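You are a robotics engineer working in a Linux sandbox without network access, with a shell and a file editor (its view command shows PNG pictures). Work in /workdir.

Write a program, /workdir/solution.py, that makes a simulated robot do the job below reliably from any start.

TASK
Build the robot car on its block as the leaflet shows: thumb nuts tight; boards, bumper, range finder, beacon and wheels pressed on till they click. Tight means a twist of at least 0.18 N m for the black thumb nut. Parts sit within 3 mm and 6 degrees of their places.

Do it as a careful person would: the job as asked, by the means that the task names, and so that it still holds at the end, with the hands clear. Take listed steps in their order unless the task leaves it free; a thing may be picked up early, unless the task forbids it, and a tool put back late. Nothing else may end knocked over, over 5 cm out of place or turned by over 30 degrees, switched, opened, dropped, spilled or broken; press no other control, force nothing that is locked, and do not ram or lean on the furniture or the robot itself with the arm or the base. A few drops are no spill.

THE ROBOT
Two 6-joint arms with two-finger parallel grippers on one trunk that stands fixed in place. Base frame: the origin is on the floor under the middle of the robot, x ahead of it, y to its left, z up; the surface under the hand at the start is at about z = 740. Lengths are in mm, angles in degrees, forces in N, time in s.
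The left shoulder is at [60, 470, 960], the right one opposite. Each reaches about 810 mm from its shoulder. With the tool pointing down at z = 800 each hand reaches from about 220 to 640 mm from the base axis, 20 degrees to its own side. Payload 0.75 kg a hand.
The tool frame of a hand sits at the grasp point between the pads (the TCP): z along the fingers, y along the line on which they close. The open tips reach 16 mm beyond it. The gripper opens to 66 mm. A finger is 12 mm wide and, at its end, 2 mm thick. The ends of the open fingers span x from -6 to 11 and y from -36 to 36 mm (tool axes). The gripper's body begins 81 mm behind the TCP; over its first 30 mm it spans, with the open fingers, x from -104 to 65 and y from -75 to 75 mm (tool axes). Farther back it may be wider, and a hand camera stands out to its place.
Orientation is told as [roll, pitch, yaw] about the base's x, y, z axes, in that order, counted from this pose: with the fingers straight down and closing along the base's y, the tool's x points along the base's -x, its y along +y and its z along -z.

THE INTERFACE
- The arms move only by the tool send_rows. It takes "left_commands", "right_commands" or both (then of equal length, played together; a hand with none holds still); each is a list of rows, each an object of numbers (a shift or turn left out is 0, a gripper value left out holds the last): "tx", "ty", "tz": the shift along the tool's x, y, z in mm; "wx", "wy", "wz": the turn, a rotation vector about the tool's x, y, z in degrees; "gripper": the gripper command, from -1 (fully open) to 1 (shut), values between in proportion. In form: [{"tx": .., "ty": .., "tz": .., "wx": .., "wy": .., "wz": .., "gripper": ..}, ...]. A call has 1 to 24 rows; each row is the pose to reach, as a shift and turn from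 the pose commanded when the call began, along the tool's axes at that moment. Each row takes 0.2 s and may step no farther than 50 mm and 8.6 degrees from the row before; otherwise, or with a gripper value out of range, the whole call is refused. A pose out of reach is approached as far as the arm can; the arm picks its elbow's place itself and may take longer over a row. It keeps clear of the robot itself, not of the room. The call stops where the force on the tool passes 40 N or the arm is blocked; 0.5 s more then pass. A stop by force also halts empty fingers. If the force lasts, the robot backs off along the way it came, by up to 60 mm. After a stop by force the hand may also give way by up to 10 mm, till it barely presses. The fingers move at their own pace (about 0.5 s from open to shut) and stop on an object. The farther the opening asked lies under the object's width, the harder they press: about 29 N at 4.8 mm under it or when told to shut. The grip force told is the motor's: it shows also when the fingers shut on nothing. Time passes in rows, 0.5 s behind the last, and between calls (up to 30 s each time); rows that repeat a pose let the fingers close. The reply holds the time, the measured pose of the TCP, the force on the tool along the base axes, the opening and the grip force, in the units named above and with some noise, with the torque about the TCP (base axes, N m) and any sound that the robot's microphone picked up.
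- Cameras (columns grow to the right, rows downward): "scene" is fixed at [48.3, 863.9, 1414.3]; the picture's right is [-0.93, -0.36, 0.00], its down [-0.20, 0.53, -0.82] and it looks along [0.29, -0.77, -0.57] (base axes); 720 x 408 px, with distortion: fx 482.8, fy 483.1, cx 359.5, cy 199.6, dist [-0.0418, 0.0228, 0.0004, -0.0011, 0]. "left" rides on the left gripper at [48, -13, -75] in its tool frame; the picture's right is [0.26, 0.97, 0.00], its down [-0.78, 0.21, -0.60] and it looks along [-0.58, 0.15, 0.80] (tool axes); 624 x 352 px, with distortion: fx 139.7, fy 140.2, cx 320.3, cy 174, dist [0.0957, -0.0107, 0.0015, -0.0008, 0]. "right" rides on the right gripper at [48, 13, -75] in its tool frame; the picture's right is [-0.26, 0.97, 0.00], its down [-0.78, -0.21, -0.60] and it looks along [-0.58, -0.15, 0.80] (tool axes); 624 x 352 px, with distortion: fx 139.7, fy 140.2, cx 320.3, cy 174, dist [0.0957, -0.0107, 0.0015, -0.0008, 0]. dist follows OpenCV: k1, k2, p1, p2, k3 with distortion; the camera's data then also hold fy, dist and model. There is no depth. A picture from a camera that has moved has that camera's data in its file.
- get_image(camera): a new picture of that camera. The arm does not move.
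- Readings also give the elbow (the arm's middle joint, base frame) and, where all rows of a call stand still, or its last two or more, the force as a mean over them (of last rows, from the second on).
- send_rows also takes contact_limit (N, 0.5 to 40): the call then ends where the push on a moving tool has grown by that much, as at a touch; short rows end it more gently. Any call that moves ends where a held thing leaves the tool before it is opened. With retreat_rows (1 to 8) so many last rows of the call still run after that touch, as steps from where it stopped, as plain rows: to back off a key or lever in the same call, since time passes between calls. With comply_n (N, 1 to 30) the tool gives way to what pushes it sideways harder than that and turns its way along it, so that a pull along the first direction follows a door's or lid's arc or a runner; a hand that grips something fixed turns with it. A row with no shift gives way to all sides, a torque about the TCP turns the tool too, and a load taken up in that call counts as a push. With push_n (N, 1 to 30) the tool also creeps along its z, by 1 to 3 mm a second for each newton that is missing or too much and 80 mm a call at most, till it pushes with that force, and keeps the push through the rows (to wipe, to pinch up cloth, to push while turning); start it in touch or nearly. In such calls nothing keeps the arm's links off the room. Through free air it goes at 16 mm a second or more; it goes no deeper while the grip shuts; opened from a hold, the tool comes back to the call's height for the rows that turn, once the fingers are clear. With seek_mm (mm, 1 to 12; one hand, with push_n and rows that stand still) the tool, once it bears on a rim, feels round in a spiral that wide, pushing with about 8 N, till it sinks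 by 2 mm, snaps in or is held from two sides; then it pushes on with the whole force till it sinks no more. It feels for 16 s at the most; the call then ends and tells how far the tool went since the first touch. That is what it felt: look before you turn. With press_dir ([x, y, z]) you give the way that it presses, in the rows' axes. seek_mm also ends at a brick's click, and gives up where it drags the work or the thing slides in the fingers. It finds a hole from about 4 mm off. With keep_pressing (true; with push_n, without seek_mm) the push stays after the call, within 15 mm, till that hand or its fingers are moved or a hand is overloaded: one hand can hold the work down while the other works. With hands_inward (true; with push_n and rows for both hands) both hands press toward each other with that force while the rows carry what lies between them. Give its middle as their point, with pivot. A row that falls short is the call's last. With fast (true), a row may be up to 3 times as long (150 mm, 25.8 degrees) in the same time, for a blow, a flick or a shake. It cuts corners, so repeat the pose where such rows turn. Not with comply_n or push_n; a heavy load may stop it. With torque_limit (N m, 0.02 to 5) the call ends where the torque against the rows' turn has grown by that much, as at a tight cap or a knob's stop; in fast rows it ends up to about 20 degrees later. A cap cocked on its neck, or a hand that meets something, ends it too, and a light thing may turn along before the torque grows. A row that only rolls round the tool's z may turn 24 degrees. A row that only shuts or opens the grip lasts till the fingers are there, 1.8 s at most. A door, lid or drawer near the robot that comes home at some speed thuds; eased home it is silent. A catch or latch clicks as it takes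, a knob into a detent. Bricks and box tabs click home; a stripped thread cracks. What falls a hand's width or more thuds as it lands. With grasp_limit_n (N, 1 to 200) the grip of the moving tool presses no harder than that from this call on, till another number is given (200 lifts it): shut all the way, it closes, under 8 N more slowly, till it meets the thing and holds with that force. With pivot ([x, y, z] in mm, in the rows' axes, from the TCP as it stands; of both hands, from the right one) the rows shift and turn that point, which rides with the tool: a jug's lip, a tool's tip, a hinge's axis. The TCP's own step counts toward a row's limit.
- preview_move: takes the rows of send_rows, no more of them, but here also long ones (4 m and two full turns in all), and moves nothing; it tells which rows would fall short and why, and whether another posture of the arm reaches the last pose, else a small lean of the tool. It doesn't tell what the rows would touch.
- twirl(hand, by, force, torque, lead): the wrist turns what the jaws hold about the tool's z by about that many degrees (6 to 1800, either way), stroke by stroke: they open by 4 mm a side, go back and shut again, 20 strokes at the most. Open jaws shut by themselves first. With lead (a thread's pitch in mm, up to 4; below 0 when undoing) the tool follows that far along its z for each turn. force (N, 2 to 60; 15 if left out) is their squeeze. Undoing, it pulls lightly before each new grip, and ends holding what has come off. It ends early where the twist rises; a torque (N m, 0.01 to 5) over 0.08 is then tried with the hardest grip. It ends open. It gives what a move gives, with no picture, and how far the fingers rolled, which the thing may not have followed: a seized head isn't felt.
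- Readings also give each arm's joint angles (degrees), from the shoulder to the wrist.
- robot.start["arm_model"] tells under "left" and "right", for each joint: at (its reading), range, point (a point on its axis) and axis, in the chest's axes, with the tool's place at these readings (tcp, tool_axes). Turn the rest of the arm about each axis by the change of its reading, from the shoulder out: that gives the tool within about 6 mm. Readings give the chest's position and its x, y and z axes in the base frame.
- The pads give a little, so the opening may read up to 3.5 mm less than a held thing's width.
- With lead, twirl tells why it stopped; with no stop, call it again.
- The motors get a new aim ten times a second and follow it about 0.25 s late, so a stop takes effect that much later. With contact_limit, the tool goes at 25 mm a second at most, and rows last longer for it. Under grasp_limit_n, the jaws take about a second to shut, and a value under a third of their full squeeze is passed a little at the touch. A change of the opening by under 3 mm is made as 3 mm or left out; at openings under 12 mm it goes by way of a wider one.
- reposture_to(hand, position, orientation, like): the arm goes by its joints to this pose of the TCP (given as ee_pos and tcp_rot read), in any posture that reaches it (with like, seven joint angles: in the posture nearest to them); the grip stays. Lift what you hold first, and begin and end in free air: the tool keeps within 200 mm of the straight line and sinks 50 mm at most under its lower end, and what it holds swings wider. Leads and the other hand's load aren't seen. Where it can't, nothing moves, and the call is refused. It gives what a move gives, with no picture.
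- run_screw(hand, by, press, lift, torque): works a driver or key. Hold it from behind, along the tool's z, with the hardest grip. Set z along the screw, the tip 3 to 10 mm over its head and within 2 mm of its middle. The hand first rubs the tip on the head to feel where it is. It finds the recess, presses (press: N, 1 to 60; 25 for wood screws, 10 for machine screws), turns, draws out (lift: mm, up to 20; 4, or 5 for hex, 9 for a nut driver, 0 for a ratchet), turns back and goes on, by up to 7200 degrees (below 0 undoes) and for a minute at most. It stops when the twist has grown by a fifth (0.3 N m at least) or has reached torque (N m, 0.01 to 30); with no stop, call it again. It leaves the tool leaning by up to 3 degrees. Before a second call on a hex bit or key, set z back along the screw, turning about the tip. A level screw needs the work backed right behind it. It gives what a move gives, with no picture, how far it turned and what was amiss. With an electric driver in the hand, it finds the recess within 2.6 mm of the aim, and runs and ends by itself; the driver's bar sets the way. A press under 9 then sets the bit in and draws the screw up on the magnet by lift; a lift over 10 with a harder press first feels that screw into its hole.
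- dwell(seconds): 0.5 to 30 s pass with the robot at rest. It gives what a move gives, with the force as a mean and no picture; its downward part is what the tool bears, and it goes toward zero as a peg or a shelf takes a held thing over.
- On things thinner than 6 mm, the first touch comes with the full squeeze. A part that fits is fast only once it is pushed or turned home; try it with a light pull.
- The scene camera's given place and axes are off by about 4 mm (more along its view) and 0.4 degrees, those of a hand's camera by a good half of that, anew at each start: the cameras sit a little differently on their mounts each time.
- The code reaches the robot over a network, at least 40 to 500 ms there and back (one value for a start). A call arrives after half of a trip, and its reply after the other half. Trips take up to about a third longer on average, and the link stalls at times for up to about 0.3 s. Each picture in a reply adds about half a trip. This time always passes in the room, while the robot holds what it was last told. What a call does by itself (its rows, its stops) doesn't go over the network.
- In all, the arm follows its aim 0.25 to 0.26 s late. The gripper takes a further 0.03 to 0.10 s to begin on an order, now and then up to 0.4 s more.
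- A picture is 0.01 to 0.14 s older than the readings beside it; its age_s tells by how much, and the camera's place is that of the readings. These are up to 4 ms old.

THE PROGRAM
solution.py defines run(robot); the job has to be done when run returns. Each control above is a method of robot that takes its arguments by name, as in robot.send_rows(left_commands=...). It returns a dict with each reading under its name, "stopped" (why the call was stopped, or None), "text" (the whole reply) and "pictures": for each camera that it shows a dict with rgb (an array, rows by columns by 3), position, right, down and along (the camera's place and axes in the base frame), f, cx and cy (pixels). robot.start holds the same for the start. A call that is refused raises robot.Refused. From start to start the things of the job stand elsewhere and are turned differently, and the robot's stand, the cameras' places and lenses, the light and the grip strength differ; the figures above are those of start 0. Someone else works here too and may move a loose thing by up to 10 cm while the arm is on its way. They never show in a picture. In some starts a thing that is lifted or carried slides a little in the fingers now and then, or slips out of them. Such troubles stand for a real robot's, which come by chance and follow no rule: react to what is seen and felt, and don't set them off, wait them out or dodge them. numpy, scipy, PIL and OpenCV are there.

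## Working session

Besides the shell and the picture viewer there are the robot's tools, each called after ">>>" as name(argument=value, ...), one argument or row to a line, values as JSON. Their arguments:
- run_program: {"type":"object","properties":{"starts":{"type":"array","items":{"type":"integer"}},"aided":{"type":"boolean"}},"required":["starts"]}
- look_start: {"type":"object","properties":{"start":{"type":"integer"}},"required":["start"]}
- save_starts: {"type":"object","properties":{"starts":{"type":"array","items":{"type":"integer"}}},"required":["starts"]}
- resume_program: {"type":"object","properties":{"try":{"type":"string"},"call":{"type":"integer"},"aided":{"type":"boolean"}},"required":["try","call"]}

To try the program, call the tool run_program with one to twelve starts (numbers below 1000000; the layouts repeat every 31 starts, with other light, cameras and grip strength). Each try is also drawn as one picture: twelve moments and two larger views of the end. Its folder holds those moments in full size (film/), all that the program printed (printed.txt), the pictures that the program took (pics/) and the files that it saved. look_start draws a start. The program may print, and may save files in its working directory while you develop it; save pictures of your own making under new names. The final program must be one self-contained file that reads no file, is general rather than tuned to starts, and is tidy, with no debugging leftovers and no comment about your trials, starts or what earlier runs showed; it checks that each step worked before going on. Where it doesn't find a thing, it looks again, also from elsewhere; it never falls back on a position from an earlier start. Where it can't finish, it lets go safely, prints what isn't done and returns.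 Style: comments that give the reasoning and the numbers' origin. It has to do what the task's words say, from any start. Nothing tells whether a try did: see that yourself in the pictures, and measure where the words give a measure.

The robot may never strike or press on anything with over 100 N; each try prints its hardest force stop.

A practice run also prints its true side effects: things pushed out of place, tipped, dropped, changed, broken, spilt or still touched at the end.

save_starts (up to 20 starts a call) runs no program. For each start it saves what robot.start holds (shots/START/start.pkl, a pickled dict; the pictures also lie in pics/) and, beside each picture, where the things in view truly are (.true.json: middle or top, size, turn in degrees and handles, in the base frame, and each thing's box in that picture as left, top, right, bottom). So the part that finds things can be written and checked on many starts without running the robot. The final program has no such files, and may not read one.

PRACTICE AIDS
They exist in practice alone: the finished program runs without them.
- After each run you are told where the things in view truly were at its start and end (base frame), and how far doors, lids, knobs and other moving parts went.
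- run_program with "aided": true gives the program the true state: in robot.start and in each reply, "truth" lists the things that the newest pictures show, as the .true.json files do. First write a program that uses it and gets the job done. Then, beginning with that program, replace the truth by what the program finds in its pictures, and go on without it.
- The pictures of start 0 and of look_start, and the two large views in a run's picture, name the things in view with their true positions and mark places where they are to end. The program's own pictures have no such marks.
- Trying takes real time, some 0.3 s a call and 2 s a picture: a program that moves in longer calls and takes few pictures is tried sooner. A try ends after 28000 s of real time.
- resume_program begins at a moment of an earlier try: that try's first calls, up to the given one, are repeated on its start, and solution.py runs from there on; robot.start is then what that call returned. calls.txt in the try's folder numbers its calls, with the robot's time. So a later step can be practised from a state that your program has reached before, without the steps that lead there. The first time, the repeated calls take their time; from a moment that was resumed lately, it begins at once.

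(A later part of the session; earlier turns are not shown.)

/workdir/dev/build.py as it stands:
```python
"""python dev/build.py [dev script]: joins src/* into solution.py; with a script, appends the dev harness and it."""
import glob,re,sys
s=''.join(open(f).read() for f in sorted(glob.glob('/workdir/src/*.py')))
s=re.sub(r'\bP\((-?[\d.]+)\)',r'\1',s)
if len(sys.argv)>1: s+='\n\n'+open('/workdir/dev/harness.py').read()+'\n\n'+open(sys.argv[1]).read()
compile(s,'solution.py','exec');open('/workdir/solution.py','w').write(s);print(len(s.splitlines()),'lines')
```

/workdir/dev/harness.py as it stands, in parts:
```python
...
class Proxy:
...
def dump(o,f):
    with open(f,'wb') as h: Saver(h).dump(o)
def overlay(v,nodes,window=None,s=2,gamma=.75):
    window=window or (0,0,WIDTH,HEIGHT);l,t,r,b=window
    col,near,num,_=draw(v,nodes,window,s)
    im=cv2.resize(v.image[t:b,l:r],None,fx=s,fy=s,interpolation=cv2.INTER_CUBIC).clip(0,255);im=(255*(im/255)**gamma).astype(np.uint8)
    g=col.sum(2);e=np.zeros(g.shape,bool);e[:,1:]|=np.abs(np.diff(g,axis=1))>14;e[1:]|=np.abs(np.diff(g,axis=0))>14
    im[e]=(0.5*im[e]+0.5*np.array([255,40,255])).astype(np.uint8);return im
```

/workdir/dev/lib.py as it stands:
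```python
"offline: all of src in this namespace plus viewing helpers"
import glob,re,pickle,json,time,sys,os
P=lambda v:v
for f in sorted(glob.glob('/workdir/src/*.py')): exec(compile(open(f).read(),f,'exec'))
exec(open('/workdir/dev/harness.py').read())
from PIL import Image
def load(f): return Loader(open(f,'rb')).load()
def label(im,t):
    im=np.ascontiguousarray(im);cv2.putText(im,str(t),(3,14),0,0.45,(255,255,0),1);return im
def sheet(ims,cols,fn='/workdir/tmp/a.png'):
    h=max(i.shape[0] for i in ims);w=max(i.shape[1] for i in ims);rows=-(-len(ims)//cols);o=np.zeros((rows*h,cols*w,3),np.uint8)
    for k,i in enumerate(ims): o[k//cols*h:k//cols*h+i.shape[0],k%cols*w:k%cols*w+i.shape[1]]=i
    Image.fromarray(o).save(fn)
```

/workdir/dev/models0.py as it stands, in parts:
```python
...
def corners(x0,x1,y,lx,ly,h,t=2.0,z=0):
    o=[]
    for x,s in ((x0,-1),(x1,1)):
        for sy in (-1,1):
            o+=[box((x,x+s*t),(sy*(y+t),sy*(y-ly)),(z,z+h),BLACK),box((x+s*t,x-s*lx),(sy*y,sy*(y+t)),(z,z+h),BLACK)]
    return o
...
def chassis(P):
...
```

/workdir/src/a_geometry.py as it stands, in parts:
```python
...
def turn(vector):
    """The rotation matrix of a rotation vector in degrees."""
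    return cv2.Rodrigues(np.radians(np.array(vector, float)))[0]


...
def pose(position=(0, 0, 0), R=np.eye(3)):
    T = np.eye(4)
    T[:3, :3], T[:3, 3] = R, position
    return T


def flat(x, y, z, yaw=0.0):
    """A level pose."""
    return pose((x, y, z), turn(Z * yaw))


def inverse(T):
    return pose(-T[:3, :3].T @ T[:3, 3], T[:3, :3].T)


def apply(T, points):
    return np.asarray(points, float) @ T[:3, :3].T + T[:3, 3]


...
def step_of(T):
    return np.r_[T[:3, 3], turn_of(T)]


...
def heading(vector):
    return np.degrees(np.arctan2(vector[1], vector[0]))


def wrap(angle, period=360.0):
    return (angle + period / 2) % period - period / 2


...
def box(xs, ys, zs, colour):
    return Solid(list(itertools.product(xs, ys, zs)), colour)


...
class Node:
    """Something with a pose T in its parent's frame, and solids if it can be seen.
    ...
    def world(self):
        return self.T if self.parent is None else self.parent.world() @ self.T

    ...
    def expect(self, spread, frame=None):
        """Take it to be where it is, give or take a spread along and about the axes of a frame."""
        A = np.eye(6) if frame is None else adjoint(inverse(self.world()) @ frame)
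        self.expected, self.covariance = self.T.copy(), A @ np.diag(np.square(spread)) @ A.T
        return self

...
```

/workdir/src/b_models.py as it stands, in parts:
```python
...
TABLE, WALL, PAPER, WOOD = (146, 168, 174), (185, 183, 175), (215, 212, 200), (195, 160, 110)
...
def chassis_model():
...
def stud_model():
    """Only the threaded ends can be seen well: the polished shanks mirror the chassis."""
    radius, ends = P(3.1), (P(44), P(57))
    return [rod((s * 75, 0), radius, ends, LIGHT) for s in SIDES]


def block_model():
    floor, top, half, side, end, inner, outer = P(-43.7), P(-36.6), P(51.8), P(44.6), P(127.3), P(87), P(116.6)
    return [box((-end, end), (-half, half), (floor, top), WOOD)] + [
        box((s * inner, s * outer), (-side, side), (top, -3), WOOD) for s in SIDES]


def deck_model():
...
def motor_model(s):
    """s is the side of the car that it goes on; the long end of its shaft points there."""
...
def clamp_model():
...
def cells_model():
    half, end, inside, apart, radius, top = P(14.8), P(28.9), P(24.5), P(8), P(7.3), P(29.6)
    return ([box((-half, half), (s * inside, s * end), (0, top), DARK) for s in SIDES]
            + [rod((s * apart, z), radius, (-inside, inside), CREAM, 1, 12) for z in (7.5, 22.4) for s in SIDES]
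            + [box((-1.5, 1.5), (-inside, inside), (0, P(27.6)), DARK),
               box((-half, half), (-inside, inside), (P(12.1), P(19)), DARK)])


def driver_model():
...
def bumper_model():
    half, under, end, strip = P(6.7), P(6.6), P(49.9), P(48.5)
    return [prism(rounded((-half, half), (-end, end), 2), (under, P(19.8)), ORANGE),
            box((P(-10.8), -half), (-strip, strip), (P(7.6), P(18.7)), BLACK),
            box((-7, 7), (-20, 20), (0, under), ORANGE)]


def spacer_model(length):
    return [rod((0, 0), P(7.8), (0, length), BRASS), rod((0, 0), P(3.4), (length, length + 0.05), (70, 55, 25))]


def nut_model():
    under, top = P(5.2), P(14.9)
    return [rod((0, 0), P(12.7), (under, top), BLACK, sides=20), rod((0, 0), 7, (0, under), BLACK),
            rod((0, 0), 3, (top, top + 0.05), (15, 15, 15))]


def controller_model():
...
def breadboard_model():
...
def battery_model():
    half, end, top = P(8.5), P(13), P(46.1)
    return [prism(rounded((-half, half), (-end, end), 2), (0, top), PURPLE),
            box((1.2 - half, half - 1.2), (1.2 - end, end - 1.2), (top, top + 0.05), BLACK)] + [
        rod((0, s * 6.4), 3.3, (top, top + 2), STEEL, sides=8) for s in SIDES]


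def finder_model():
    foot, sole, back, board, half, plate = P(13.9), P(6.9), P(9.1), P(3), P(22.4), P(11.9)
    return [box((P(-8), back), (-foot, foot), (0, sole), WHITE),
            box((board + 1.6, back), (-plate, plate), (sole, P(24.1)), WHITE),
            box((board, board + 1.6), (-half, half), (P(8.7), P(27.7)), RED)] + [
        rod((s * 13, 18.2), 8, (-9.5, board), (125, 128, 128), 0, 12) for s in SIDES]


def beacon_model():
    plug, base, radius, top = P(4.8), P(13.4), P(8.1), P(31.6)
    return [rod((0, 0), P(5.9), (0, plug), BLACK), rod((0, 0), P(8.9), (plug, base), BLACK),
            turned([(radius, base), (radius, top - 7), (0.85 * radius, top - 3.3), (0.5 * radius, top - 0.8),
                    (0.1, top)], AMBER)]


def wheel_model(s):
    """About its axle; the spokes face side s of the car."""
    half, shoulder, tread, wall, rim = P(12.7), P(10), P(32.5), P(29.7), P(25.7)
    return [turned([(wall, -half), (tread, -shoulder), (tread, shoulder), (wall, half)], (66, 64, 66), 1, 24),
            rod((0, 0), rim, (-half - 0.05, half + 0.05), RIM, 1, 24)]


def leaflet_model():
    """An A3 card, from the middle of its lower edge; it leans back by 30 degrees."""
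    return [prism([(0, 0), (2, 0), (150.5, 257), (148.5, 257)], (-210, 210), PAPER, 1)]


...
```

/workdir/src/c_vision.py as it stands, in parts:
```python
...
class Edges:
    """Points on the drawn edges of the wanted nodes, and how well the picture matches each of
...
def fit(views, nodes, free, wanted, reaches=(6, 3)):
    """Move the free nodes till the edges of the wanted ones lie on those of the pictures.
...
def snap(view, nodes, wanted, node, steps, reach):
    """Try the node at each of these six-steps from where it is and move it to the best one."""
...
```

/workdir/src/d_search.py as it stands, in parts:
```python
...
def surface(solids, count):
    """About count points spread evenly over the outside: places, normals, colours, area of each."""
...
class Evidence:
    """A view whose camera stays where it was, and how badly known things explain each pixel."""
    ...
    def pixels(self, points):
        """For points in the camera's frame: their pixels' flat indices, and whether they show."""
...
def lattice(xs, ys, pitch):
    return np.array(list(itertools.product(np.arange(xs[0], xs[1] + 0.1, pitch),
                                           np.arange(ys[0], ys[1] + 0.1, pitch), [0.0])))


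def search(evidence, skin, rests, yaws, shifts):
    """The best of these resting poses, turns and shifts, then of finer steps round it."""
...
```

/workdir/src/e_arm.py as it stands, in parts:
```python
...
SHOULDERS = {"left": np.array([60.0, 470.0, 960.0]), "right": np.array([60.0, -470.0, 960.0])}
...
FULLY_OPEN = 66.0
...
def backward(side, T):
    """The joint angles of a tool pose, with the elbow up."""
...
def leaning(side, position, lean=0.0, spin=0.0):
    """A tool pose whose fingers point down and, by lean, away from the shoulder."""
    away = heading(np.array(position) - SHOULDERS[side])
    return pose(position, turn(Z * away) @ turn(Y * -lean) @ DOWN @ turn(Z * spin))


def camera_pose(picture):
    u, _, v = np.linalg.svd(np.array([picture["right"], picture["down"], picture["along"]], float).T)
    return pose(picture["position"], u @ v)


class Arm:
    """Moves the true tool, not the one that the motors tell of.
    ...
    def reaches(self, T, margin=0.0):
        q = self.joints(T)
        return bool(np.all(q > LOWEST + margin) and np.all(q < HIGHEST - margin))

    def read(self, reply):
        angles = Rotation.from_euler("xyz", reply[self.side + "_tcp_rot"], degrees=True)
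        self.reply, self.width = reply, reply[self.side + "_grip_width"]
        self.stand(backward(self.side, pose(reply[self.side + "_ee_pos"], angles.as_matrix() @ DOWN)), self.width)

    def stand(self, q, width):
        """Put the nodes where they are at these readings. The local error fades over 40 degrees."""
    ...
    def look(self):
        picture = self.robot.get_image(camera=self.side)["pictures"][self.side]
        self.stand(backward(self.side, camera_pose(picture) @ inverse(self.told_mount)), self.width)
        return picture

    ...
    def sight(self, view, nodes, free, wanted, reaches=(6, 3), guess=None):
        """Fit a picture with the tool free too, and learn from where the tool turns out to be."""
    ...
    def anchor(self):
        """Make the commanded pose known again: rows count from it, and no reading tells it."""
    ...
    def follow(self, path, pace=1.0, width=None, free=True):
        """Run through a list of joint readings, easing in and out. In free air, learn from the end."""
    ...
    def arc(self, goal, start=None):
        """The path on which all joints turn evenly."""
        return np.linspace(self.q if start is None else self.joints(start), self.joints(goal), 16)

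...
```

```bash
cd /workdir; cat > src/f_kit.py <<'E'


# ----------------------------------------------------------------------------------------------
# The parts, their places in the car and the order of the leaflet.
# ----------------------------------------------------------------------------------------------

TABLE_TOP, CHASSIS_TOP = 740.0, 783.8
DECK_TOP = 44.5
ON_BACK, ON_SIDE = turn(Y * -90), turn(X * 90)


class Part(Node):
    """seat is its place on the chassis. It looks the same every period degrees about its axis
    (0: it is round). lying is how it is turned when it lies on the table as it came."""

    def __init__(self, name, solids, seat, period=360, axis=Z, lying=np.eye(3), raised=0.0):
        super().__init__(name, np.eye(4), solids)
        self.seat, self.period, self.axis, self.raised = flat(*seat), period, axis, raised
        self.corners = np.vstack([s.corners for s in solids])
        self.middle = (self.corners.min(0) + self.corners.max(0)) / 2
        self.skin = surface(solids, 90)
        self.lying, self.found, self.fitted = lying, False, False

    def resting(self, R):
        """Its pose when it lies on the table, turned by R, with its middle over the origin."""
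        return pose((*-(R @ self.middle)[:2], TABLE_TOP + self.raised - (self.corners @ R[2]).min()), R)

    def centre(self):
        return apply(self.world(), self.middle)


def kit():
    return [Part("left motor", motor_model(1), (57.65, 42, 0)),
            Part("right motor", motor_model(-1), (57.65, -42, 0)),
            Part("cell pack", cells_model(), (5, 0, 0), 180),
            Part("motor clamp", clamp_model(), (75, 0, 17), 180),
            Part("bumper", bumper_model(), (-102, 0, 0)),
            Part("driver board", driver_model(), (-41, 0, 0)),
            Part("long spacer", spacer_model(40), (-75, 0, 0), 0),
            Part("short spacer", spacer_model(13), (75, 0, 27), 0),
            Part("deck", deck_model(), (0, 0, 40), raised=20),
            Part("front nut", nut_model(), (-75, 0, DECK_TOP), 0),
            Part("rear nut", nut_model(), (75, 0, DECK_TOP), 0),
            Part("controller board", controller_model(), (27.2, 0, DECK_TOP)),
            Part("breadboard", breadboard_model(), (-35.85, 0, DECK_TOP)),
            Part("battery", battery_model(), (101.15, 0, DECK_TOP), 180),
            Part("beacon", beacon_model(), (-74.8, -30, DECK_TOP), 0, lying=ON_BACK),
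            Part("range finder", finder_model(), (-103.2, 0, DECK_TOP), lying=ON_BACK),
            Part("left wheel", wheel_model(1), (78.7, 70, 11), 0, Y),
            Part("right wheel", wheel_model(-1), (78.7, -70, 11), 0, Y)]
E
cat > src/g_bench.py <<'E'


# ----------------------------------------------------------------------------------------------
# The bench: calibrating both arms on the chassis and finding the parts.
# ----------------------------------------------------------------------------------------------

# Poses of the right hand as (place, lean, spin); the left hand mirrors them. From the overview the
# middle of the table shows clear of the fingers; the survey's views together cover its own half.
PARKED = ((280, -470, 1000), 0, 0)
OVERVIEW = ((400, -110, 975), 28, -55)
SURVEY = (((520, -200, 930), 0, -120), ((440, -440, 930), 0, -100), ((300, -220, 930), 0, 0),
          ((280, -120, 930), 0, 60), ((560, -80, 930), 35, 120), ((600, -360, 930), 35, 120),
          ((440, -400, 930), 20, 120))
TABLE_AREA = (200, 760), (-540, 540)
ON_TABLE = (6, 6, 0.3, 0.2, 0.2, 8)        # how a thing found on the table may be off: in x, y and yaw


class Failed(Exception):
    """A step didn't work, for the reason given."""


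def station(side, place, lean, spin):
    mirror = 1 if side == "right" else -1
    return leaning(side, np.multiply(place, (1, mirror, 1)), lean, spin * mirror)


class Bench:
    """What is known of the room. Its frame is the base's as the first arm reads it over the chassis."""

    def __init__(self, robot):
        self.arms = [Arm(robot, side) for side in ("right", "left")]
        self.table = Node("table", np.eye(4), [box((190, 900), (-700, 700), (700, TABLE_TOP), TABLE)])
        self.chassis = Node("chassis", np.eye(4), chassis_model())
        self.block = Node("block", np.eye(4), block_model(), self.chassis)
        self.studs = Node("studs", np.eye(4), stud_model(), self.chassis)
        self.leaflet = Node("leaflet", np.eye(4), leaflet_model())
        self.fixed = [self.table]
        self.parts = kit()

    def part(self, name):
        return next(p for p in self.parts if p.name == name)

    def known(self):
        return self.fixed + [p for p in self.parts if p.found]

    def car(self):
        return [self.block, self.chassis] + [p for p in self.parts if p.fitted]

    def viewpoint(self, arm, target, away, spin):
        """The most upright pose from which the target shows just clear of the fingertips."""
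        for lean in range(0, 60, 5):
            R = leaning(arm.side, target, lean, spin)[:3, :3]
            T = pose(target - R @ (35, 0, away), R)
            if arm.reaches(T, 3):
                return T
        return None

    def adapt(self, arm, picture):
        """Learn a camera's colour cast from the table, and its mount and blur from the fingers."""
        e = Evidence(arm.view(picture), [self.table], arm.fingers)
        index, shows = e.pixels(apply(inverse(e.view.camera.T), lattice((300, 640), (-400, 400), 10) + Z * TABLE_TOP))
        arm.balance = arm.balance * TABLE / np.median(e.view.image.reshape(-1, 3)[index[shows]], 0)
        view, across = arm.view(picture), range(-6, 7, 2)
        arm.camera.expect((4, 4, 6, 0.05, 0.05, 0.05))
        snap(view, arm.fingers, arm.fingers, arm.camera,
             np.array(list(itertools.product(across, across, range(-12, 13, 2), [0], [0], [0])), float), 24)
        fit([view], arm.fingers, [arm.camera], arm.fingers, (12, 8, 5, 3))

        def likeness(blur):
            view.blur = blur
            best = np.sort(Edges(view, arm.fingers, arm.fingers, 2).correlation.max(1))
            return best[-len(best) // 3:].mean()

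        arm.blur = max((0.7, 0.9, 1.2, 1.5, 1.9), key=likeness)

    def sight_car(self, arm, view, reaches=(6, 3), guess=None):
        agreement = arm.sight(view, self.known() + arm.fingers, [], self.car(), reaches, guess)
        return agreement[self.chassis][0]

    def calibrate(self, arm):
        """Find the chassis, then look at it in different postures to part the joints' offsets."""
        place, lean, spin = OVERVIEW
        for shift in ((0, 0, 0), (-40, 30, 20), (40, -30, 0)):
            arm.follow(arm.arc(station(arm.side, np.add(place, shift), lean, spin)), width=FULLY_OPEN)
            picture = arm.look()
            self.adapt(arm, picture)
            view = arm.view(picture)
            score, T = search([Evidence(view, [self.table], arm.fingers)], surface(self.chassis.solids, 300),
                              [flat(0, 0, CHASSIS_TOP)], range(-12, 13, 6), lattice((420, 640), (-170, 170), 6))
            if T is None:
                continue
            if self.chassis not in self.fixed:
                self.chassis.T = flat(*T[:3, 3])
                self.fixed += [self.block, self.chassis, self.studs]
            agreement = self.sight_car(arm, view, (10, 6, 4, 3), self.chassis.T @ inverse(T) @ arm.tool.T)
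            arm.covariance = np.diag(arm.UNKNOWN ** 2)      # that step was too long to be linear
            note("chassis", arm.side, score, step_of(T), agreement, arm.error[:9], arm.blur)
            if agreement > 0.2:
                break
        else:
            raise Failed("the chassis wasn't found")
        self.sight_car(arm, view)
        evidence = [Evidence(view, self.known(), arm.fingers)]
        across = wrap(heading(self.chassis.T[:3, 3] - SHOULDERS[arm.side]) + 90, 180)
        for spin in (-across, 180 - across):
            T = self.viewpoint(arm, self.chassis.T[:3, 3], 130, wrap(spin))
            if T is not None:
                evidence.append(self.glance(arm, T, (10, 6, 3)))
        return evidence

    def glance(self, arm, T, reaches=(5, 3)):
        arm.follow(arm.arc(T), width=FULLY_OPEN)
        view, before = arm.view(), arm.tool.T
        agreement = self.sight_car(arm, view, reaches)
        note("glance", arm.side, agreement, step_of(inverse(before) @ arm.tool.T))
        return Evidence(view, self.known(), arm.fingers)

    def park(self, arm):
        arm.follow(arm.arc(station(arm.side, *PARKED)))

    def survey(self):
        evidence = []
        for arm in self.arms:
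            arm.anchor()
        self.park(self.arms[1])
        for arm in self.arms:
            evidence += self.calibrate(arm)
            evidence += [self.glance(arm, station(arm.side, *s)) for s in SURVEY]
            self.park(arm)
        return evidence
E
cat >> dev/harness.py <<'E'
def note(*a):
    print(*[f'{x:.2f}' if isinstance(x,(float,np.floating)) else x for x in a],flush=True)
E
cat > tmp/x3.py <<'E'
def run(robot):
    robot=Proxy(robot);b=Bench(robot);shots=[];look=Arm.look
    def spy(a):
        p=look(a);shots.append((a.side,a.q.copy(),a.width,dict(p)));return p
    Arm.look=spy;t=time.time()
    ev=b.survey()
    for a in b.arms: print(a.side,a.error[:15],'\n',np.sqrt(np.diag(a.covariance))[:15],step_of(inverse(a.told_mount)@a.camera.T)[:3],a.lag.T.ravel())
    dump(dict(bench=b,poses=[e.view.camera.T for e in ev],shots=shots,truth=robot.start.get('truth'),start=robot.start),'survey.pkl');print(time.time()-t)
E
python dev/build.py tmp/x3.py
```

```text
1203 lines
```

>>> run_program(
  starts=[0],
  aided=true,
)

```text
start 0: the program ran to its end; ended at 114 s after 47 calls; force stops 0; side effects: none; picture: runs/011_start0/film.png
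truly, at the start (base frame, mm): drive motor middle [639.0, 153.0, 751.0], turned 177.0 degrees; drive motor middle [642.0, -96.0, 751.0], turned 15.0 degrees; motor clamp middle [462.0, 391.0, 749.0], turned 33.0 degrees; cell pack middle [495.0, 210.0, 755.0], turned -124.0 degrees; short spacer middle [257.0, 252.0, 746.0], turned 70.0 degrees; long spacer middle [313.0, 29.0, 760.0], turned 120.0 degrees; car deck middle [513.0, -357.0, 771.0], turned -94.0 degrees; purple battery middle [457.0, 310.0, 763.0], turned -150.0 degrees; kit wheel middle [622.0, 246.0, 773.0], turned 86.0 degrees; kit wheel middle [579.0, -195.0, 773.0], turned 79.0 degrees; driver board middle [492.0, 471.0, 755.0], turned -84.0 degrees; bumper middle [604.0, 332.0, 750.0], turned 68.0 degrees; black thumb nut middle [251.0, -74.0, 747.0], turned -42.0 degrees; black thumb nut middle [498.0, -39.0, 747.0], turned 72.0 degrees; kit breadboard middle [478.0, -126.0, 745.0], turned -87.0 degrees; controller board middle [468.0, -232.0, 750.0], turned -30.0 degrees
truly, at the end (base frame, mm): drive motor middle [639.0, 153.0, 751.0], turned 177.0 degrees; motor clamp middle [462.0, 391.0, 749.0], turned 33.0 degrees; cell pack middle [495.0, 210.0, 755.0], turned -124.0 degrees; short spacer middle [257.0, 252.0, 746.0], turned 70.0 degrees; long spacer middle [313.0, 29.0, 760.0], turned 120.0 degrees; car deck middle [513.0, -357.0, 771.0], turned -94.0 degrees; purple battery middle [457.0, 310.0, 763.0], turned -150.0 degrees; kit wheel middle [622.0, 246.0, 773.0], turned 86.0 degrees; kit wheel middle [579.0, -195.0, 773.0], turned 79.0 degrees; driver board middle [492.0, 471.0, 755.0], turned -84.0 degrees; bumper middle [604.0, 332.0, 750.0], turned 68.0 degrees; black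 thumb nut middle [251.0, -74.0, 747.0], turned -42.0 degrees; black thumb nut middle [498.0, -39.0, 747.0], turned 72.0 degrees; kit breadboard middle [478.0, -126.0, 745.0], turned -87.0 degrees; controller board middle [468.0, -232.0, 750.0], turned -30.0 degrees; range finder middle [261.0, -158.0, 749.0], turned 88.0 degrees
chassis right 0.49 [498.   61.  783.8   0.    0.   -3. ] 0.42 [ 2.26  0.2   0.27 -4.28  0.71 -2.36 -0.68  6.8   0.74] 0.70
glance right 0.47 [ 2.79 -0.1   0.77  0.22 -0.47  0.33]
glance right 0.42 [ 0.63 -1.02 -0.39  0.07 -0.12 -0.03]
glance right 0.40 [-1.14  1.86 -0.02  0.38 -0.32 -0.09]
glance right 0.38 [ 0.43 -0.41 -0.03  0.06 -0.12  0.02]
glance right 0.48 [ 0.17  0.4  -0.   -0.08 -0.02 -0.03]
glance right 0.85 [-0.07 -0.03 -0.12 -0.01 -0.01  0.01]
glance right 0.41 [ 0.64  0.66  0.16 -0.   -0.   -0.05]
glance right 0.00 [0. 0. 0. 0. 0. 0.]
glance right 0.00 [0. 0. 0. 0. 0. 0.]
chassis left 0.55 [525.   38.5 783.8   0.    0.   -6. ] 0.49 [ 0.58 -0.19  0.45 -2.54  1.06 -1.29 -9.58 12.45  1.31] 0.70
glance left 0.56 [-0.24  2.63 -0.31  0.24  0.33  0.18]
glance left 0.47 [ 0.27 -0.52 -0.08  0.07 -0.06 -0.05]
glance left 0.47 [ 0.43  1.14 -0.09  0.16  0.15 -0.07]
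glance left 0.43 [ 0.06 -0.12 -0.01 -0.02 -0.03  0.  ]
glance left 0.55 [-0.22  0.31 -0.2  -0.05 -0.    0.01]
glance left 0.65 [-0.19 -0.23 -0.1  -0.05 -0.02  0.01]
glance left 0.49 [ 0.02  0.14 -0.26 -0.06 -0.01 -0.  ]
glance left 0.00 [0. 0. 0. 0. 0. 0.]
glance left 0.00 [0. 0. 0. 0. 0. 0.]
right [  1.47   0.25  -0.1   -4.7    0.99  -2.53 -10.64  14.17  -0.66   0.71   0.1    0.57   0.15   0.03  -0.06] 
 [0.12 0.22 0.34 0.11 0.43 0.31 1.14 0.99 3.12 0.33 0.35 0.76 0.1  0.1  0.3 ] [-0.82  0.24 -1.02] [ 0.04 -0.35 -0.38  0.07 -0.02  0.    0.11  0.49  0.33  0.09  0.2   0.05]
left [  0.85   0.17  -0.33  -3.08   1.74  -0.7  -10.19  13.93   0.96  -0.06   0.19  -0.42   0.03  -0.1   -0.02] 
 [0.1  0.21 0.28 0.09 0.36 0.31 0.84 0.97 2.66 0.3  0.33 0.69 0.1  0.08 0.3 ] [ 1.74 -0.97  4.39] [-0.04 -0.36 -0.47 -0.08  0.1   0.07  0.14  0.54  0.44  0.06  0.16  0.19]
43.5247848033905
```

```bash
cd /workdir; python - <<'E'
s=open('dev/harness.py').read()
s=s.replace("for x in a],flush=True)","for x in a],flush=True,file=NOTES)")+"NOTES=open('notes.txt','a') if 'runs' in os.getcwd() else sys.stdout\n"
open('dev/harness.py','w').write(s)
s=open('tmp/x3.py').read().replace("for a in b.arms: print(","for a in b.arms: note(").replace(";print(time.time()-t)","")
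open('tmp/x3.py','w').write(s)
E
python dev/build.py tmp/x3.py
```

```text
1204 lines
```

>>> run_program(
  starts=[1,2,3,4,5,6,15],
)

```text
start 1: the program ran to its end; ended at 90 s after 47 calls; force stops 0; side effects: none; picture: runs/012_start1/film.png
truly, at the start (base frame, mm): drive motor middle [597.0, 78.0, 751.0], turned 173.0 degrees; drive motor middle [595.0, -166.0, 751.0], turned -10.0 degrees; motor clamp middle [421.0, 56.0, 749.0], turned -70.0 degrees; cell pack middle [320.0, 140.0, 755.0], turned 15.0 degrees; short spacer middle [264.0, 2.0, 746.0], turned 125.0 degrees; long spacer middle [532.0, -205.0, 760.0], turned 170.0 degrees; car deck middle [465.0, -426.0, 771.0], turned -91.0 degrees; purple battery middle [361.0, 229.0, 763.0], turned -107.0 degrees; kit wheel middle [592.0, 182.0, 773.0], turned 107.0 degrees; kit wheel middle [595.0, -281.0, 773.0], turned 76.0 degrees; driver board middle [504.0, 198.0, 755.0], turned 19.0 degrees; bumper middle [358.0, -141.0, 751.0], turned -128.0 degrees; black thumb nut middle [521.0, 74.0, 747.0], turned 122.0 degrees; black thumb nut middle [684.0, -313.0, 747.0], turned -119.0 degrees; kit breadboard middle [243.0, -217.0, 745.0], turned 14.0 degrees; controller board middle [503.0, -288.0, 750.0], turned -98.0 degrees
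truly, at the end (base frame, mm): drive motor middle [597.0, 78.0, 751.0], turned 173.0 degrees; drive motor middle [595.0, -166.0, 751.0], turned -10.0 degrees; motor clamp middle [421.0, 56.0, 749.0], turned -70.0 degrees; cell pack middle [320.0, 140.0, 755.0], turned 15.0 degrees; short spacer middle [264.0, 2.0, 746.0], turned 125.0 degrees; long spacer middle [532.0, -205.0, 760.0], turned 170.0 degrees; car deck middle [465.0, -426.0, 771.0], turned -91.0 degrees; purple battery middle [361.0, 229.0, 763.0], turned -107.0 degrees; kit wheel middle [592.0, 182.0, 773.0], turned 107.0 degrees; kit wheel middle [595.0, -281.0, 773.0], turned 76.0 degrees; driver board middle [504.0, 198.0, 755.0], turned 19.0 degrees; bumper middle [358.0, -141.0, 751.0], turned -128.0 degrees; black thumb nut middle [521.0, 74.0, 747.0], turned 122.0 degrees; black thumb nut middle [684.0, -313.0, 747.0], turned -119.0 degrees; kit breadboard middle [243.0, -217.0, 745.0], turned 14.0 degrees; controller board middle [503.0, -288.0, 750.0], turned -98.0 degrees

start 2: the program ran to its end; ended at 101 s after 47 calls; force stops 0; side effects: none; picture: runs/012_start2/film.png
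truly, at the start (base frame, mm): drive motor middle [552.0, 239.0, 751.0], turned -161.0 degrees; drive motor middle [504.0, -138.0, 751.0], turned -9.0 degrees; motor clamp middle [423.0, 495.0, 749.0], turned -68.0 degrees; cell pack middle [470.0, 284.0, 755.0], turned 76.0 degrees; short spacer middle [423.0, -44.0, 746.0], turned -148.0 degrees; long spacer middle [336.0, -78.0, 760.0], turned 138.0 degrees; car deck middle [464.0, -319.0, 771.0], turned -87.0 degrees; purple battery middle [506.0, 408.0, 763.0], turned -33.0 degrees; kit wheel middle [697.0, 245.0, 773.0], turned 67.0 degrees; kit wheel middle [596.0, -137.0, 773.0], turned 88.0 degrees; driver board middle [532.0, 489.0, 755.0], turned -14.0 degrees; bumper middle [579.0, 343.0, 750.0], turned -127.0 degrees; black thumb nut middle [539.0, 138.0, 747.0], turned 4.0 degrees; black thumb nut middle [473.0, -42.0, 747.0], turned -145.0 degrees; kit breadboard middle [570.0, -201.0, 745.0], turned -178.0 degrees; controller board middle [412.0, -128.0, 750.0], turned -83.0 degrees
truly, at the end (base frame, mm): drive motor middle [552.0, 239.0, 751.0], turned -161.0 degrees; drive motor middle [504.0, -138.0, 751.0], turned -9.0 degrees; motor clamp middle [423.0, 495.0, 749.0], turned -68.0 degrees; cell pack middle [470.0, 284.0, 755.0], turned 76.0 degrees; short spacer middle [423.0, -44.0, 746.0], turned -148.0 degrees; long spacer middle [336.0, -78.0, 760.0], turned 138.0 degrees; car deck middle [464.0, -319.0, 771.0], turned -87.0 degrees; purple battery middle [506.0, 408.0, 763.0], turned -33.0 degrees; kit wheel middle [697.0, 245.0, 773.0], turned 67.0 degrees; kit wheel middle [596.0, -137.0, 773.0], turned 88.0 degrees; driver board middle [532.0, 489.0, 755.0], turned -14.0 degrees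; bumper middle [579.0, 343.0, 750.0], turned -127.0 degrees; black thumb nut middle [539.0, 138.0, 747.0], turned 4.0 degrees; black thumb nut middle [473.0, -42.0, 747.0], turned -145.0 degrees; kit breadboard middle [570.0, -201.0, 745.0], turned -178.0 degrees; controller board middle [412.0, -128.0, 750.0], turned -83.0 degrees

start 3: the program ran to its end; ended at 103 s after 47 calls; force stops 0; side effects: none; picture: runs/012_start3/film.png
truly, at the start (base frame, mm): drive motor middle [505.0, 70.0, 751.0], turned -155.0 degrees; drive motor middle [557.0, -218.0, 751.0], turned 9.0 degrees; motor clamp middle [380.0, 217.0, 749.0], turned 165.0 degrees; cell pack middle [481.0, 251.0, 755.0], turned 69.0 degrees; short spacer middle [560.0, -130.0, 746.0], turned -157.0 degrees; long spacer middle [503.0, 173.0, 760.0], turned -116.0 degrees; car deck middle [546.0, -458.0, 771.0], turned -66.0 degrees; purple battery middle [508.0, 345.0, 763.0], turned 5.0 degrees; kit wheel middle [658.0, 139.0, 773.0], turned 77.0 degrees; kit wheel middle [603.0, -292.0, 773.0], turned 123.0 degrees; driver board middle [596.0, 214.0, 755.0], turned -36.0 degrees; bumper middle [651.0, 312.0, 750.0], turned 18.0 degrees; black thumb nut middle [605.0, 36.0, 747.0], turned -139.0 degrees; black thumb nut middle [291.0, -42.0, 747.0], turned 111.0 degrees; kit breadboard middle [313.0, -138.0, 745.0], turned 83.0 degrees; controller board middle [458.0, -274.0, 750.0], turned -117.0 degrees
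truly, at the end (base frame, mm): drive motor middle [505.0, 70.0, 751.0], turned -155.0 degrees; drive motor middle [557.0, -218.0, 751.0], turned 9.0 degrees; motor clamp middle [380.0, 217.0, 749.0], turned 165.0 degrees; cell pack middle [481.0, 251.0, 755.0], turned 69.0 degrees; long spacer middle [503.0, 173.0, 760.0], turned -116.0 degrees; car deck middle [546.0, -458.0, 771.0], turned -66.0 degrees; purple battery middle [508.0, 345.0, 763.0], turned 5.0 degrees; kit wheel middle [658.0, 139.0, 773.0], turned 77.0 degrees; kit wheel middle [603.0, -292.0, 773.0], turned 123.0 degrees; black thumb nut middle [291.0, -42.0, 747.0], turned 111.0 degrees; kit breadboard middle [313.0, -138.0, 745.0], turned 83.0 degrees; controller board middle [458.0, -274.0, 750.0], turned -117.0 degrees; range finder middle [344.0, -218.0, 749.0], turned 166.0 degrees; beacon middle [389.0, -146.0, 749.0], turned 154.0 degrees

start 4: the program crashed; ended at 58 s after 31 calls; force stops 0; side effects: none; picture: runs/012_start4/film.png
truly, at the start (base frame, mm): drive motor middle [550.0, 125.0, 751.0], turned -154.0 degrees; drive motor middle [599.0, -192.0, 751.0], turned -1.0 degrees; motor clamp middle [527.0, 263.0, 749.0], turned -70.0 degrees; cell pack middle [229.0, 111.0, 755.0], turned 85.0 degrees; short spacer middle [305.0, 82.0, 746.0], turned -130.0 degrees; long spacer middle [431.0, -182.0, 760.0], turned 27.0 degrees; car deck middle [514.0, -429.0, 771.0], turned -92.0 degrees; purple battery middle [305.0, 323.0, 763.0], turned -142.0 degrees; kit wheel middle [487.0, 55.0, 773.0], turned 90.0 degrees; kit wheel middle [691.0, -242.0, 773.0], turned 91.0 degrees; driver board middle [494.0, 387.0, 755.0], turned 133.0 degrees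; bumper middle [380.0, 87.0, 750.0], turned -92.0 degrees; black thumb nut middle [495.0, -144.0, 747.0], turned 128.0 degrees; black thumb nut middle [311.0, -299.0, 747.0], turned 150.0 degrees; kit breadboard middle [331.0, -158.0, 745.0], turned 135.0 degrees; controller board middle [497.0, -233.0, 750.0], turned 86.0 degrees
truly, at the end (base frame, mm): drive motor middle [550.0, 125.0, 751.0], turned -154.0 degrees; drive motor middle [599.0, -192.0, 751.0], turned -1.0 degrees; motor clamp middle [527.0, 263.0, 749.0], turned -70.0 degrees; cell pack middle [229.0, 111.0, 755.0], turned 85.0 degrees; short spacer middle [305.0, 82.0, 746.0], turned -130.0 degrees; long spacer middle [431.0, -182.0, 760.0], turned 27.0 degrees; car deck middle [514.0, -429.0, 771.0], turned -92.0 degrees; purple battery middle [305.0, 323.0, 763.0], turned -142.0 degrees; kit wheel middle [487.0, 55.0, 773.0], turned 90.0 degrees; kit wheel middle [691.0, -242.0, 773.0], turned 91.0 degrees; driver board middle [494.0, 387.0, 755.0], turned 133.0 degrees; bumper middle [380.0, 87.0, 750.0], turned -92.0 degrees; black thumb nut middle [495.0, -144.0, 747.0], turned 128.0 degrees; black thumb nut middle [311.0, -299.0, 747.0], turned 150.0 degrees; kit breadboard middle [331.0, -158.0, 745.0], turned 135.0 degrees; controller board middle [497.0, -233.0, 750.0], turned 86.0 degrees
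Traceback (most recent call last):
  File "solution.py", line 1202, in run
    ev=b.survey()
  File "solution.py", line 1154, in survey
    evidence += self.calibrate(arm)
                ~~~~~~~~~~~~~~^^^^^
  File "solution.py", line 1128, in calibrate
    raise Failed("the chassis wasn't found")
<run_path>.Failed: the chassis wasn't found

start 5: the program ran to its end; ended at 103 s after 47 calls; force stops 0; side effects: none; picture: runs/012_start5/film.png
truly, at the start (base frame, mm): drive motor middle [632.0, 171.0, 751.0], turned -161.0 degrees; drive motor middle [590.0, -53.0, 751.0], turned 5.0 degrees; motor clamp middle [348.0, 182.0, 749.0], turned -117.0 degrees; cell pack middle [430.0, 158.0, 755.0], turned -17.0 degrees; long spacer middle [455.0, 287.0, 760.0], turned -10.0 degrees; car deck middle [527.0, -312.0, 771.0], turned -90.0 degrees; purple battery middle [256.0, 290.0, 763.0], turned 4.0 degrees; kit wheel middle [621.0, 249.0, 773.0], turned 86.0 degrees; kit wheel middle [544.0, -186.0, 773.0], turned 114.0 degrees; driver board middle [483.0, 345.0, 755.0], turned -162.0 degrees; bumper middle [318.0, 435.0, 750.0], turned -152.0 degrees; black thumb nut middle [419.0, -183.0, 747.0], turned 155.0 degrees; black thumb nut middle [467.0, -32.0, 747.0], turned 123.0 degrees; kit breadboard middle [283.0, -128.0, 745.0], turned 151.0 degrees; controller board middle [313.0, -240.0, 750.0], turned -44.0 degrees; range finder middle [637.0, -420.0, 749.0], turned -125.0 degrees
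truly, at the end (base frame, mm): drive motor middle [632.0, 171.0, 751.0], turned -161.0 degrees; drive motor middle [590.0, -53.0, 751.0], turned 5.0 degrees; motor clamp middle [348.0, 182.0, 749.0], turned -117.0 degrees; cell pack middle [430.0, 158.0, 755.0], turned -17.0 degrees; short spacer middle [562.0, 486.0, 746.0], turned -13.0 degrees; long spacer middle [455.0, 287.0, 760.0], turned -10.0 degrees; car deck middle [527.0, -312.0, 771.0], turned -90.0 degrees; purple battery middle [256.0, 290.0, 763.0], turned 4.0 degrees; kit wheel middle [621.0, 249.0, 773.0], turned 86.0 degrees; kit wheel middle [544.0, -186.0, 773.0], turned 114.0 degrees; driver board middle [483.0, 345.0, 755.0], turned -162.0 degrees; bumper middle [318.0, 435.0, 750.0], turned -152.0 degrees; black thumb nut middle [419.0, -183.0, 747.0], turned 155.0 degrees; black thumb nut middle [467.0, -32.0, 747.0], turned 123.0 degrees; kit breadboard middle [283.0, -128.0, 745.0], turned 151.0 degrees; controller board middle [313.0, -240.0, 750.0], turned -44.0 degrees

start 6: the program ran to its end; ended at 95 s after 49 calls; force stops 0; side effects: none; picture: runs/012_start6/film.png
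truly, at the start (base frame, mm): drive motor middle [662.0, 201.0, 751.0], turned -172.0 degrees; drive motor middle [607.0, -59.0, 751.0], turned -3.0 degrees; motor clamp middle [504.0, 213.0, 749.0], turned -55.0 degrees; cell pack middle [517.0, 330.0, 755.0], turned 46.0 degrees; short spacer middle [515.0, -46.0, 746.0], turned -110.0 degrees; long spacer middle [378.0, 178.0, 760.0], turned 81.0 degrees; car deck middle [512.0, -326.0, 771.0], turned -90.0 degrees; purple battery middle [571.0, 187.0, 763.0], turned -92.0 degrees; kit wheel middle [615.0, 270.0, 773.0], turned 101.0 degrees; kit wheel middle [703.0, -163.0, 773.0], turned 93.0 degrees; driver board middle [570.0, 402.0, 755.0], turned 93.0 degrees; bumper middle [653.0, 139.0, 750.0], turned 6.0 degrees; black thumb nut middle [416.0, -60.0, 747.0], turned 28.0 degrees; black thumb nut middle [427.0, 258.0, 747.0], turned -111.0 degrees; kit breadboard middle [353.0, 82.0, 745.0], turned -45.0 degrees; controller board middle [509.0, -150.0, 750.0], turned -152.0 degrees
truly, at the end (base frame, mm): drive motor middle [662.0, 201.0, 751.0], turned -172.0 degrees; drive motor middle [607.0, -59.0, 751.0], turned -3.0 degrees; motor clamp middle [504.0, 213.0, 749.0], turned -55.0 degrees; cell pack middle [517.0, 330.0, 755.0], turned 46.0 degrees; short spacer middle [515.0, -46.0, 746.0], turned -110.0 degrees; long spacer middle [378.0, 178.0, 760.0], turned 81.0 degrees; car deck middle [512.0, -326.0, 771.0], turned -90.0 degrees; purple battery middle [571.0, 187.0, 763.0], turned -92.0 degrees; kit wheel middle [615.0, 270.0, 773.0], turned 101.0 degrees; kit wheel middle [703.0, -163.0, 773.0], turned 93.0 degrees; driver board middle [570.0, 402.0, 755.0], turned 93.0 degrees;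 bumper middle [653.0, 139.0, 750.0], turned 6.0 degrees; black thumb nut middle [416.0, -60.0, 747.0], turned 28.0 degrees; black thumb nut middle [427.0, 258.0, 747.0], turned -111.0 degrees; kit breadboard middle [353.0, 82.0, 745.0], turned -45.0 degrees; controller board middle [509.0, -150.0, 750.0], turned -152.0 degrees

start 15: the program crashed; ended at 65 s after 33 calls; force stops 0; side effects: none; picture: runs/012_start15/film.png
truly, at the start (base frame, mm): drive motor middle [595.0, 194.0, 751.0], turned -157.0 degrees; drive motor middle [563.0, -42.0, 751.0], turned 2.0 degrees; motor clamp middle [673.0, 360.0, 749.0], turned -135.0 degrees; cell pack middle [297.0, 171.0, 755.0], turned 122.0 degrees; short spacer middle [490.0, 172.0, 746.0], turned 162.0 degrees; long spacer middle [334.0, -113.0, 760.0], turned -54.0 degrees; car deck middle [612.0, -328.0, 771.0], turned -120.0 degrees; purple battery middle [385.0, 135.0, 763.0], turned 164.0 degrees; kit wheel middle [499.0, 317.0, 773.0], turned 75.0 degrees; kit wheel middle [596.0, -154.0, 773.0], turned 86.0 degrees; driver board middle [356.0, 341.0, 755.0], turned 53.0 degrees; bumper middle [471.0, 455.0, 750.0], turned -83.0 degrees; black thumb nut middle [337.0, -161.0, 747.0], turned 38.0 degrees; black thumb nut middle [337.0, -30.0, 747.0], turned 166.0 degrees; kit breadboard middle [428.0, -75.0, 745.0], turned -125.0 degrees; controller board middle [513.0, -176.0, 750.0], turned -92.0 degrees
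truly, at the end (base frame, mm): drive motor middle [595.0, 194.0, 751.0], turned -157.0 degrees; drive motor middle [563.0, -42.0, 751.0], turned 2.0 degrees; motor clamp middle [673.0, 360.0, 749.0], turned -135.0 degrees; cell pack middle [297.0, 171.0, 755.0], turned 122.0 degrees; short spacer middle [490.0, 172.0, 746.0], turned 162.0 degrees; long spacer middle [334.0, -113.0, 760.0], turned -54.0 degrees; car deck middle [612.0, -328.0, 771.0], turned -120.0 degrees; purple battery middle [385.0, 135.0, 763.0], turned 164.0 degrees; kit wheel middle [499.0, 317.0, 773.0], turned 75.0 degrees; kit wheel middle [596.0, -154.0, 773.0], turned 86.0 degrees; driver board middle [356.0, 341.0, 755.0], turned 53.0 degrees; bumper middle [471.0, 455.0, 750.0], turned -83.0 degrees; black thumb nut middle [337.0, -161.0, 747.0], turned 38.0 degrees; black thumb nut middle [337.0, -30.0, 747.0], turned 166.0 degrees; kit breadboard middle [428.0, -75.0, 745.0], turned -125.0 degrees; controller board middle [513.0, -176.0, 750.0], turned -92.0 degrees
Traceback (most recent call last):
  File "solution.py", line 1202, in run
    ev=b.survey()
  File "solution.py", line 1154, in survey
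    evidence += self.calibrate(arm)
                ~~~~~~~~~~~~~~^^^^^
  File "solution.py", line 1128, in calibrate
    raise Failed("the chassis wasn't found")
<run_path>.Failed: the chassis wasn't found
```

```bash
cd /workdir; for s in 4 15 6; do grep chassis runs/012_start$s/notes.txt; done; for s in 1 2 3 5 6; do tail -2 runs/012_start$s/notes.txt | cut -c1-75; done; ls runs/012_start4/pics | tail -8; python - <<'E'
exec(open('dev/lib.py').read())
f=[sorted(glob.glob(f'runs/012_start{s}/pics/*left.png'))[-3] for s in(4,15)]
sheet([np.array(Image.open(x).convert('RGB')) for x in f],2)
E
```

```text
chassis right 0.55 [514.5 -53.  783.8   0.    0.    0. ] 0.46 [  0.63  -0.09  -0.1    1.09  -0.33   0.11   7.63 -11.35  -0.35] 0.90
chassis left 0.50 [474.  -33.5 783.8   0.    0.    6. ] 0.11 [-0.79 -0.05 -0.75  1.94 -1.36  1.48 24.44 -0.63 -1.36] 0.70
chassis left 0.44 [513.  -50.  783.8   0.    0.   -6. ] 0.13 [-0.66  0.02 -0.75  2.15 -1.57  1.51 23.11 -1.83 -1.73] 0.70
chassis left 0.48 [513.  -54.5 783.8   0.    0.    3. ] 0.14 [-0.7   0.15 -0.69  2.22 -1.84  1.5  20.42 -1.93 -2.29] 0.70
chassis right 0.49 [492.   49.  783.8   0.    0.   -6. ] 0.12 [ 0.71  0.01 -0.06 -1.69  0.02 -1.1   7.82 -1.81  0.08] 0.70
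chassis right 0.48 [502.5  43.  783.8   0.    0.    3. ] 0.47 [  1.13  -0.12   0.13  -1.87   0.29  -0.84 -14.28  -0.02   0.37] 0.70
chassis left 0.57 [487.5  41.5 783.8   0.    0.    6. ] 0.11 [-1.31  0.03  0.22  3.44  0.81  1.92  2.21 -0.72  1.04] 0.70
chassis left 0.51 [487.5  49.  783.8   0.    0.    0. ] 0.09 [-0.72  0.16  0.27  4.39  0.67  1.97 -7.62 -8.38  0.68] 0.70
chassis left 0.58 [486.   49.  783.8   0.    0.    0. ] 0.09 [ -0.43   0.04   0.2    4.54   0.6    1.91 -10.77 -10.33   0.74] 0.70
chassis right 0.46 [537.   35.5 783.8   0.    0.    3. ] 0.47 [ -0.7   -0.64   0.07   1.51   0.19   1.06 -24.47 -13.01   0.57] 0.70
chassis left 0.48 [535.5  49.  783.8   0.    0.    0. ] 0.09 [ -0.32  -0.11  -0.15  -0.26   0.68  -0.12   9.35 -12.77   1.3 ] 0.90
chassis left 0.45 [546.   35.5 783.8   0.    0.    0. ] 0.53 [ -0.17   0.01   0.04   0.52  -0.46  -0.42 -25.92 -13.28  -0.85] 0.90
left [ -0.64   0.19   0.21   1.83   0.2   -0.51 -19.4  -11.84   1.54   0.41
 [0.12 0.22 0.33 0.1  0.42 0.31 1.12 1.01 3.1  0.32 0.35 0.75 0.1  0.1  0.3
left [  0.54   0.07  -0.19  -1.52   0.63  -2.22 -22.33 -22.5    0.27   0.33
 [0.1  0.21 0.27 0.1  0.35 0.31 0.86 0.94 2.65 0.31 0.33 0.69 0.1  0.09 0.3
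left [ -1.03   0.1   -0.04   2.98   2.73  -3.78 -14.59 -19.12   0.45   1.17
 [0.11 0.22 0.37 0.11 0.45 0.31 1.1  0.99 3.18 0.32 0.36 0.76 0.1  0.09 0.3
left [-0.21  0.37 -0.75  0.57  0.55 -1.05 -1.92  5.76 -0.53  0.25  0.67 -0.
 [0.11 0.21 0.28 0.1  0.37 0.31 0.87 0.98 2.7  0.31 0.34 0.69 0.1  0.09 0.3
left [ -0.15  -0.27   0.01   0.89  -0.13  -0.61 -27.25 -16.23  -2.49   0.58
 [0.1  0.21 0.28 0.1  0.39 0.31 0.85 1.02 2.92 0.32 0.34 0.72 0.1  0.09 0.3
030_right.json
030_right.png
034_left.json
034_left.png
037_left.json
037_left.png
039_left.json
039_left.png
```

View /workdir/tmp/a.png

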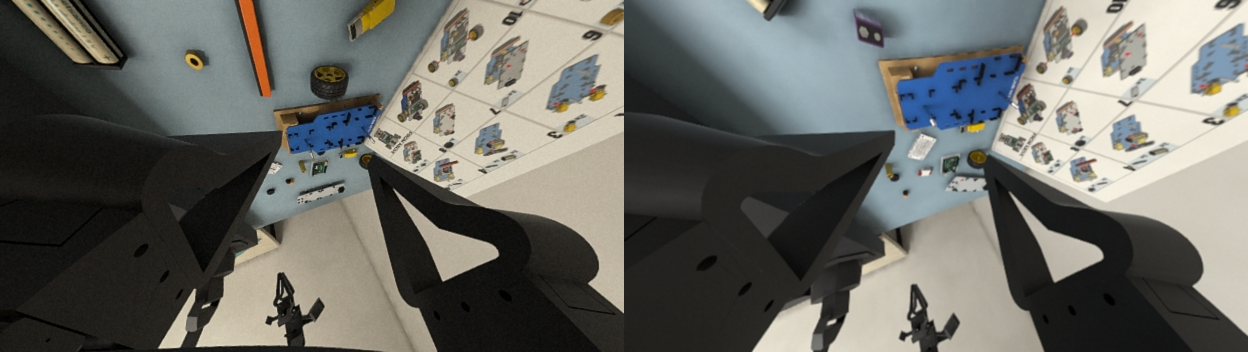

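```bash
cd /workdir; cat >> dev/lib.py <<'E'
def pictures(run,side=None):
    o=[]
    for f in sorted(glob.glob(f'{run}/pics/*.png')):
        n,s=os.path.basename(f)[:-4].split('_')[:2]
        if s=='scene' or (side and s!=side) or not os.path.exists(f[:-3]+'json'): continue
        p=json.load(open(f[:-3]+'json'));p['rgb']=np.array(Image.open(f).convert('RGB'));p['side']=s;p['n']=int(n);o.append(p)
    return o
def start_of(k):
    class R: start=pickle.load(open(f'/workdir/shots/{k}/start.pkl','rb'))
    return R
def see(a,p,w=66): a.stand(backward(a.side,camera_pose(p)@inverse(a.told_mount)),w)
E
cat > tmp/t.py <<'E'
exec(open('dev/lib.py').read())
ims=[]
for k in(1,2,3,4,5,6,15):
  for side in('right','left'):
    P_=[p for p in pictures(f'runs/012_start{k}',side) if p['n']>0];o=[]
    for p in P_[:{(4,'left'):3,(15,'left'):3,(15,'right'):2,(6,'left'):2}.get((k,side),1)]:
        b=Bench(start_of(k));a=b.arms[side=='left'];see(a,p);b.adapt(a,p);v=a.view(p)
        sc,T=search([Evidence(v,[b.table],a.fingers)],surface(b.chassis.solids,300),[flat(0,0,CHASSIS_TOP)],range(-12,13,6),lattice((420,640),(-170,170),6))
        b.chassis.T=flat(*T[:3,3]);b.fixed+=[b.block,b.chassis,b.studs];g=b.chassis.T@inverse(T)@a.tool.T
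        plate=Node('plate',np.eye(4),b.chassis.solids[:2],b.chassis)
        def trial(guess,coarse):
            a.error[:]=0;a.covariance=np.diag(a.UNKNOWN**2)
            if coarse:
                a.sight(v,[b.table,b.block,plate]+a.fingers,[],[b.block,plate],coarse,guess);guess=a.tool.T;a.error[:]=0;a.covariance=np.diag(a.UNKNOWN**2)
            return b.sight_car(a,v,(6,4,3) if coarse else (10,6,4,3),guess)
        o.append([trial(g,None),trial(g,(16,12,8,5)),trial(g,(20,20,14,10,6))])
        if k in(4,15) and side=='left' and len(o)==1:
            ims.append(overlay(v,b.car(),(200,30,460,200),2));a.tool.T=g;ims.append(overlay(v,b.car(),(200,30,460,200),2))
    print(k,side,np.array(o).ravel())
sheet(ims,2)
E
python tmp/t.py
```

```text
1 right [0.49 0.49 0.51]
1 left [0.47 0.46 0.46]
2 right [0.46 0.46 0.46]
2 left [0.52 0.52 0.51]
3 right [0.46 0.45 0.46]
3 left [0.51 0.51 0.51]
4 right [0.46 0.46 0.46]
4 left [0.12 0.46 0.46 0.07 0.48 0.48 0.13 0.43 0.43]
5 right [0.45 0.45 0.45]
5 left [0.48 0.48 0.48]
6 right [0.47 0.48 0.47]
6 left [0.1  0.51 0.5  0.53 0.53 0.53]
15 right [0.12 0.47 0.47 0.48 0.48 0.48]
15 left [0.11 0.5  0.5  0.52 0.51 0.51 0.51 0.51 0.51]
```

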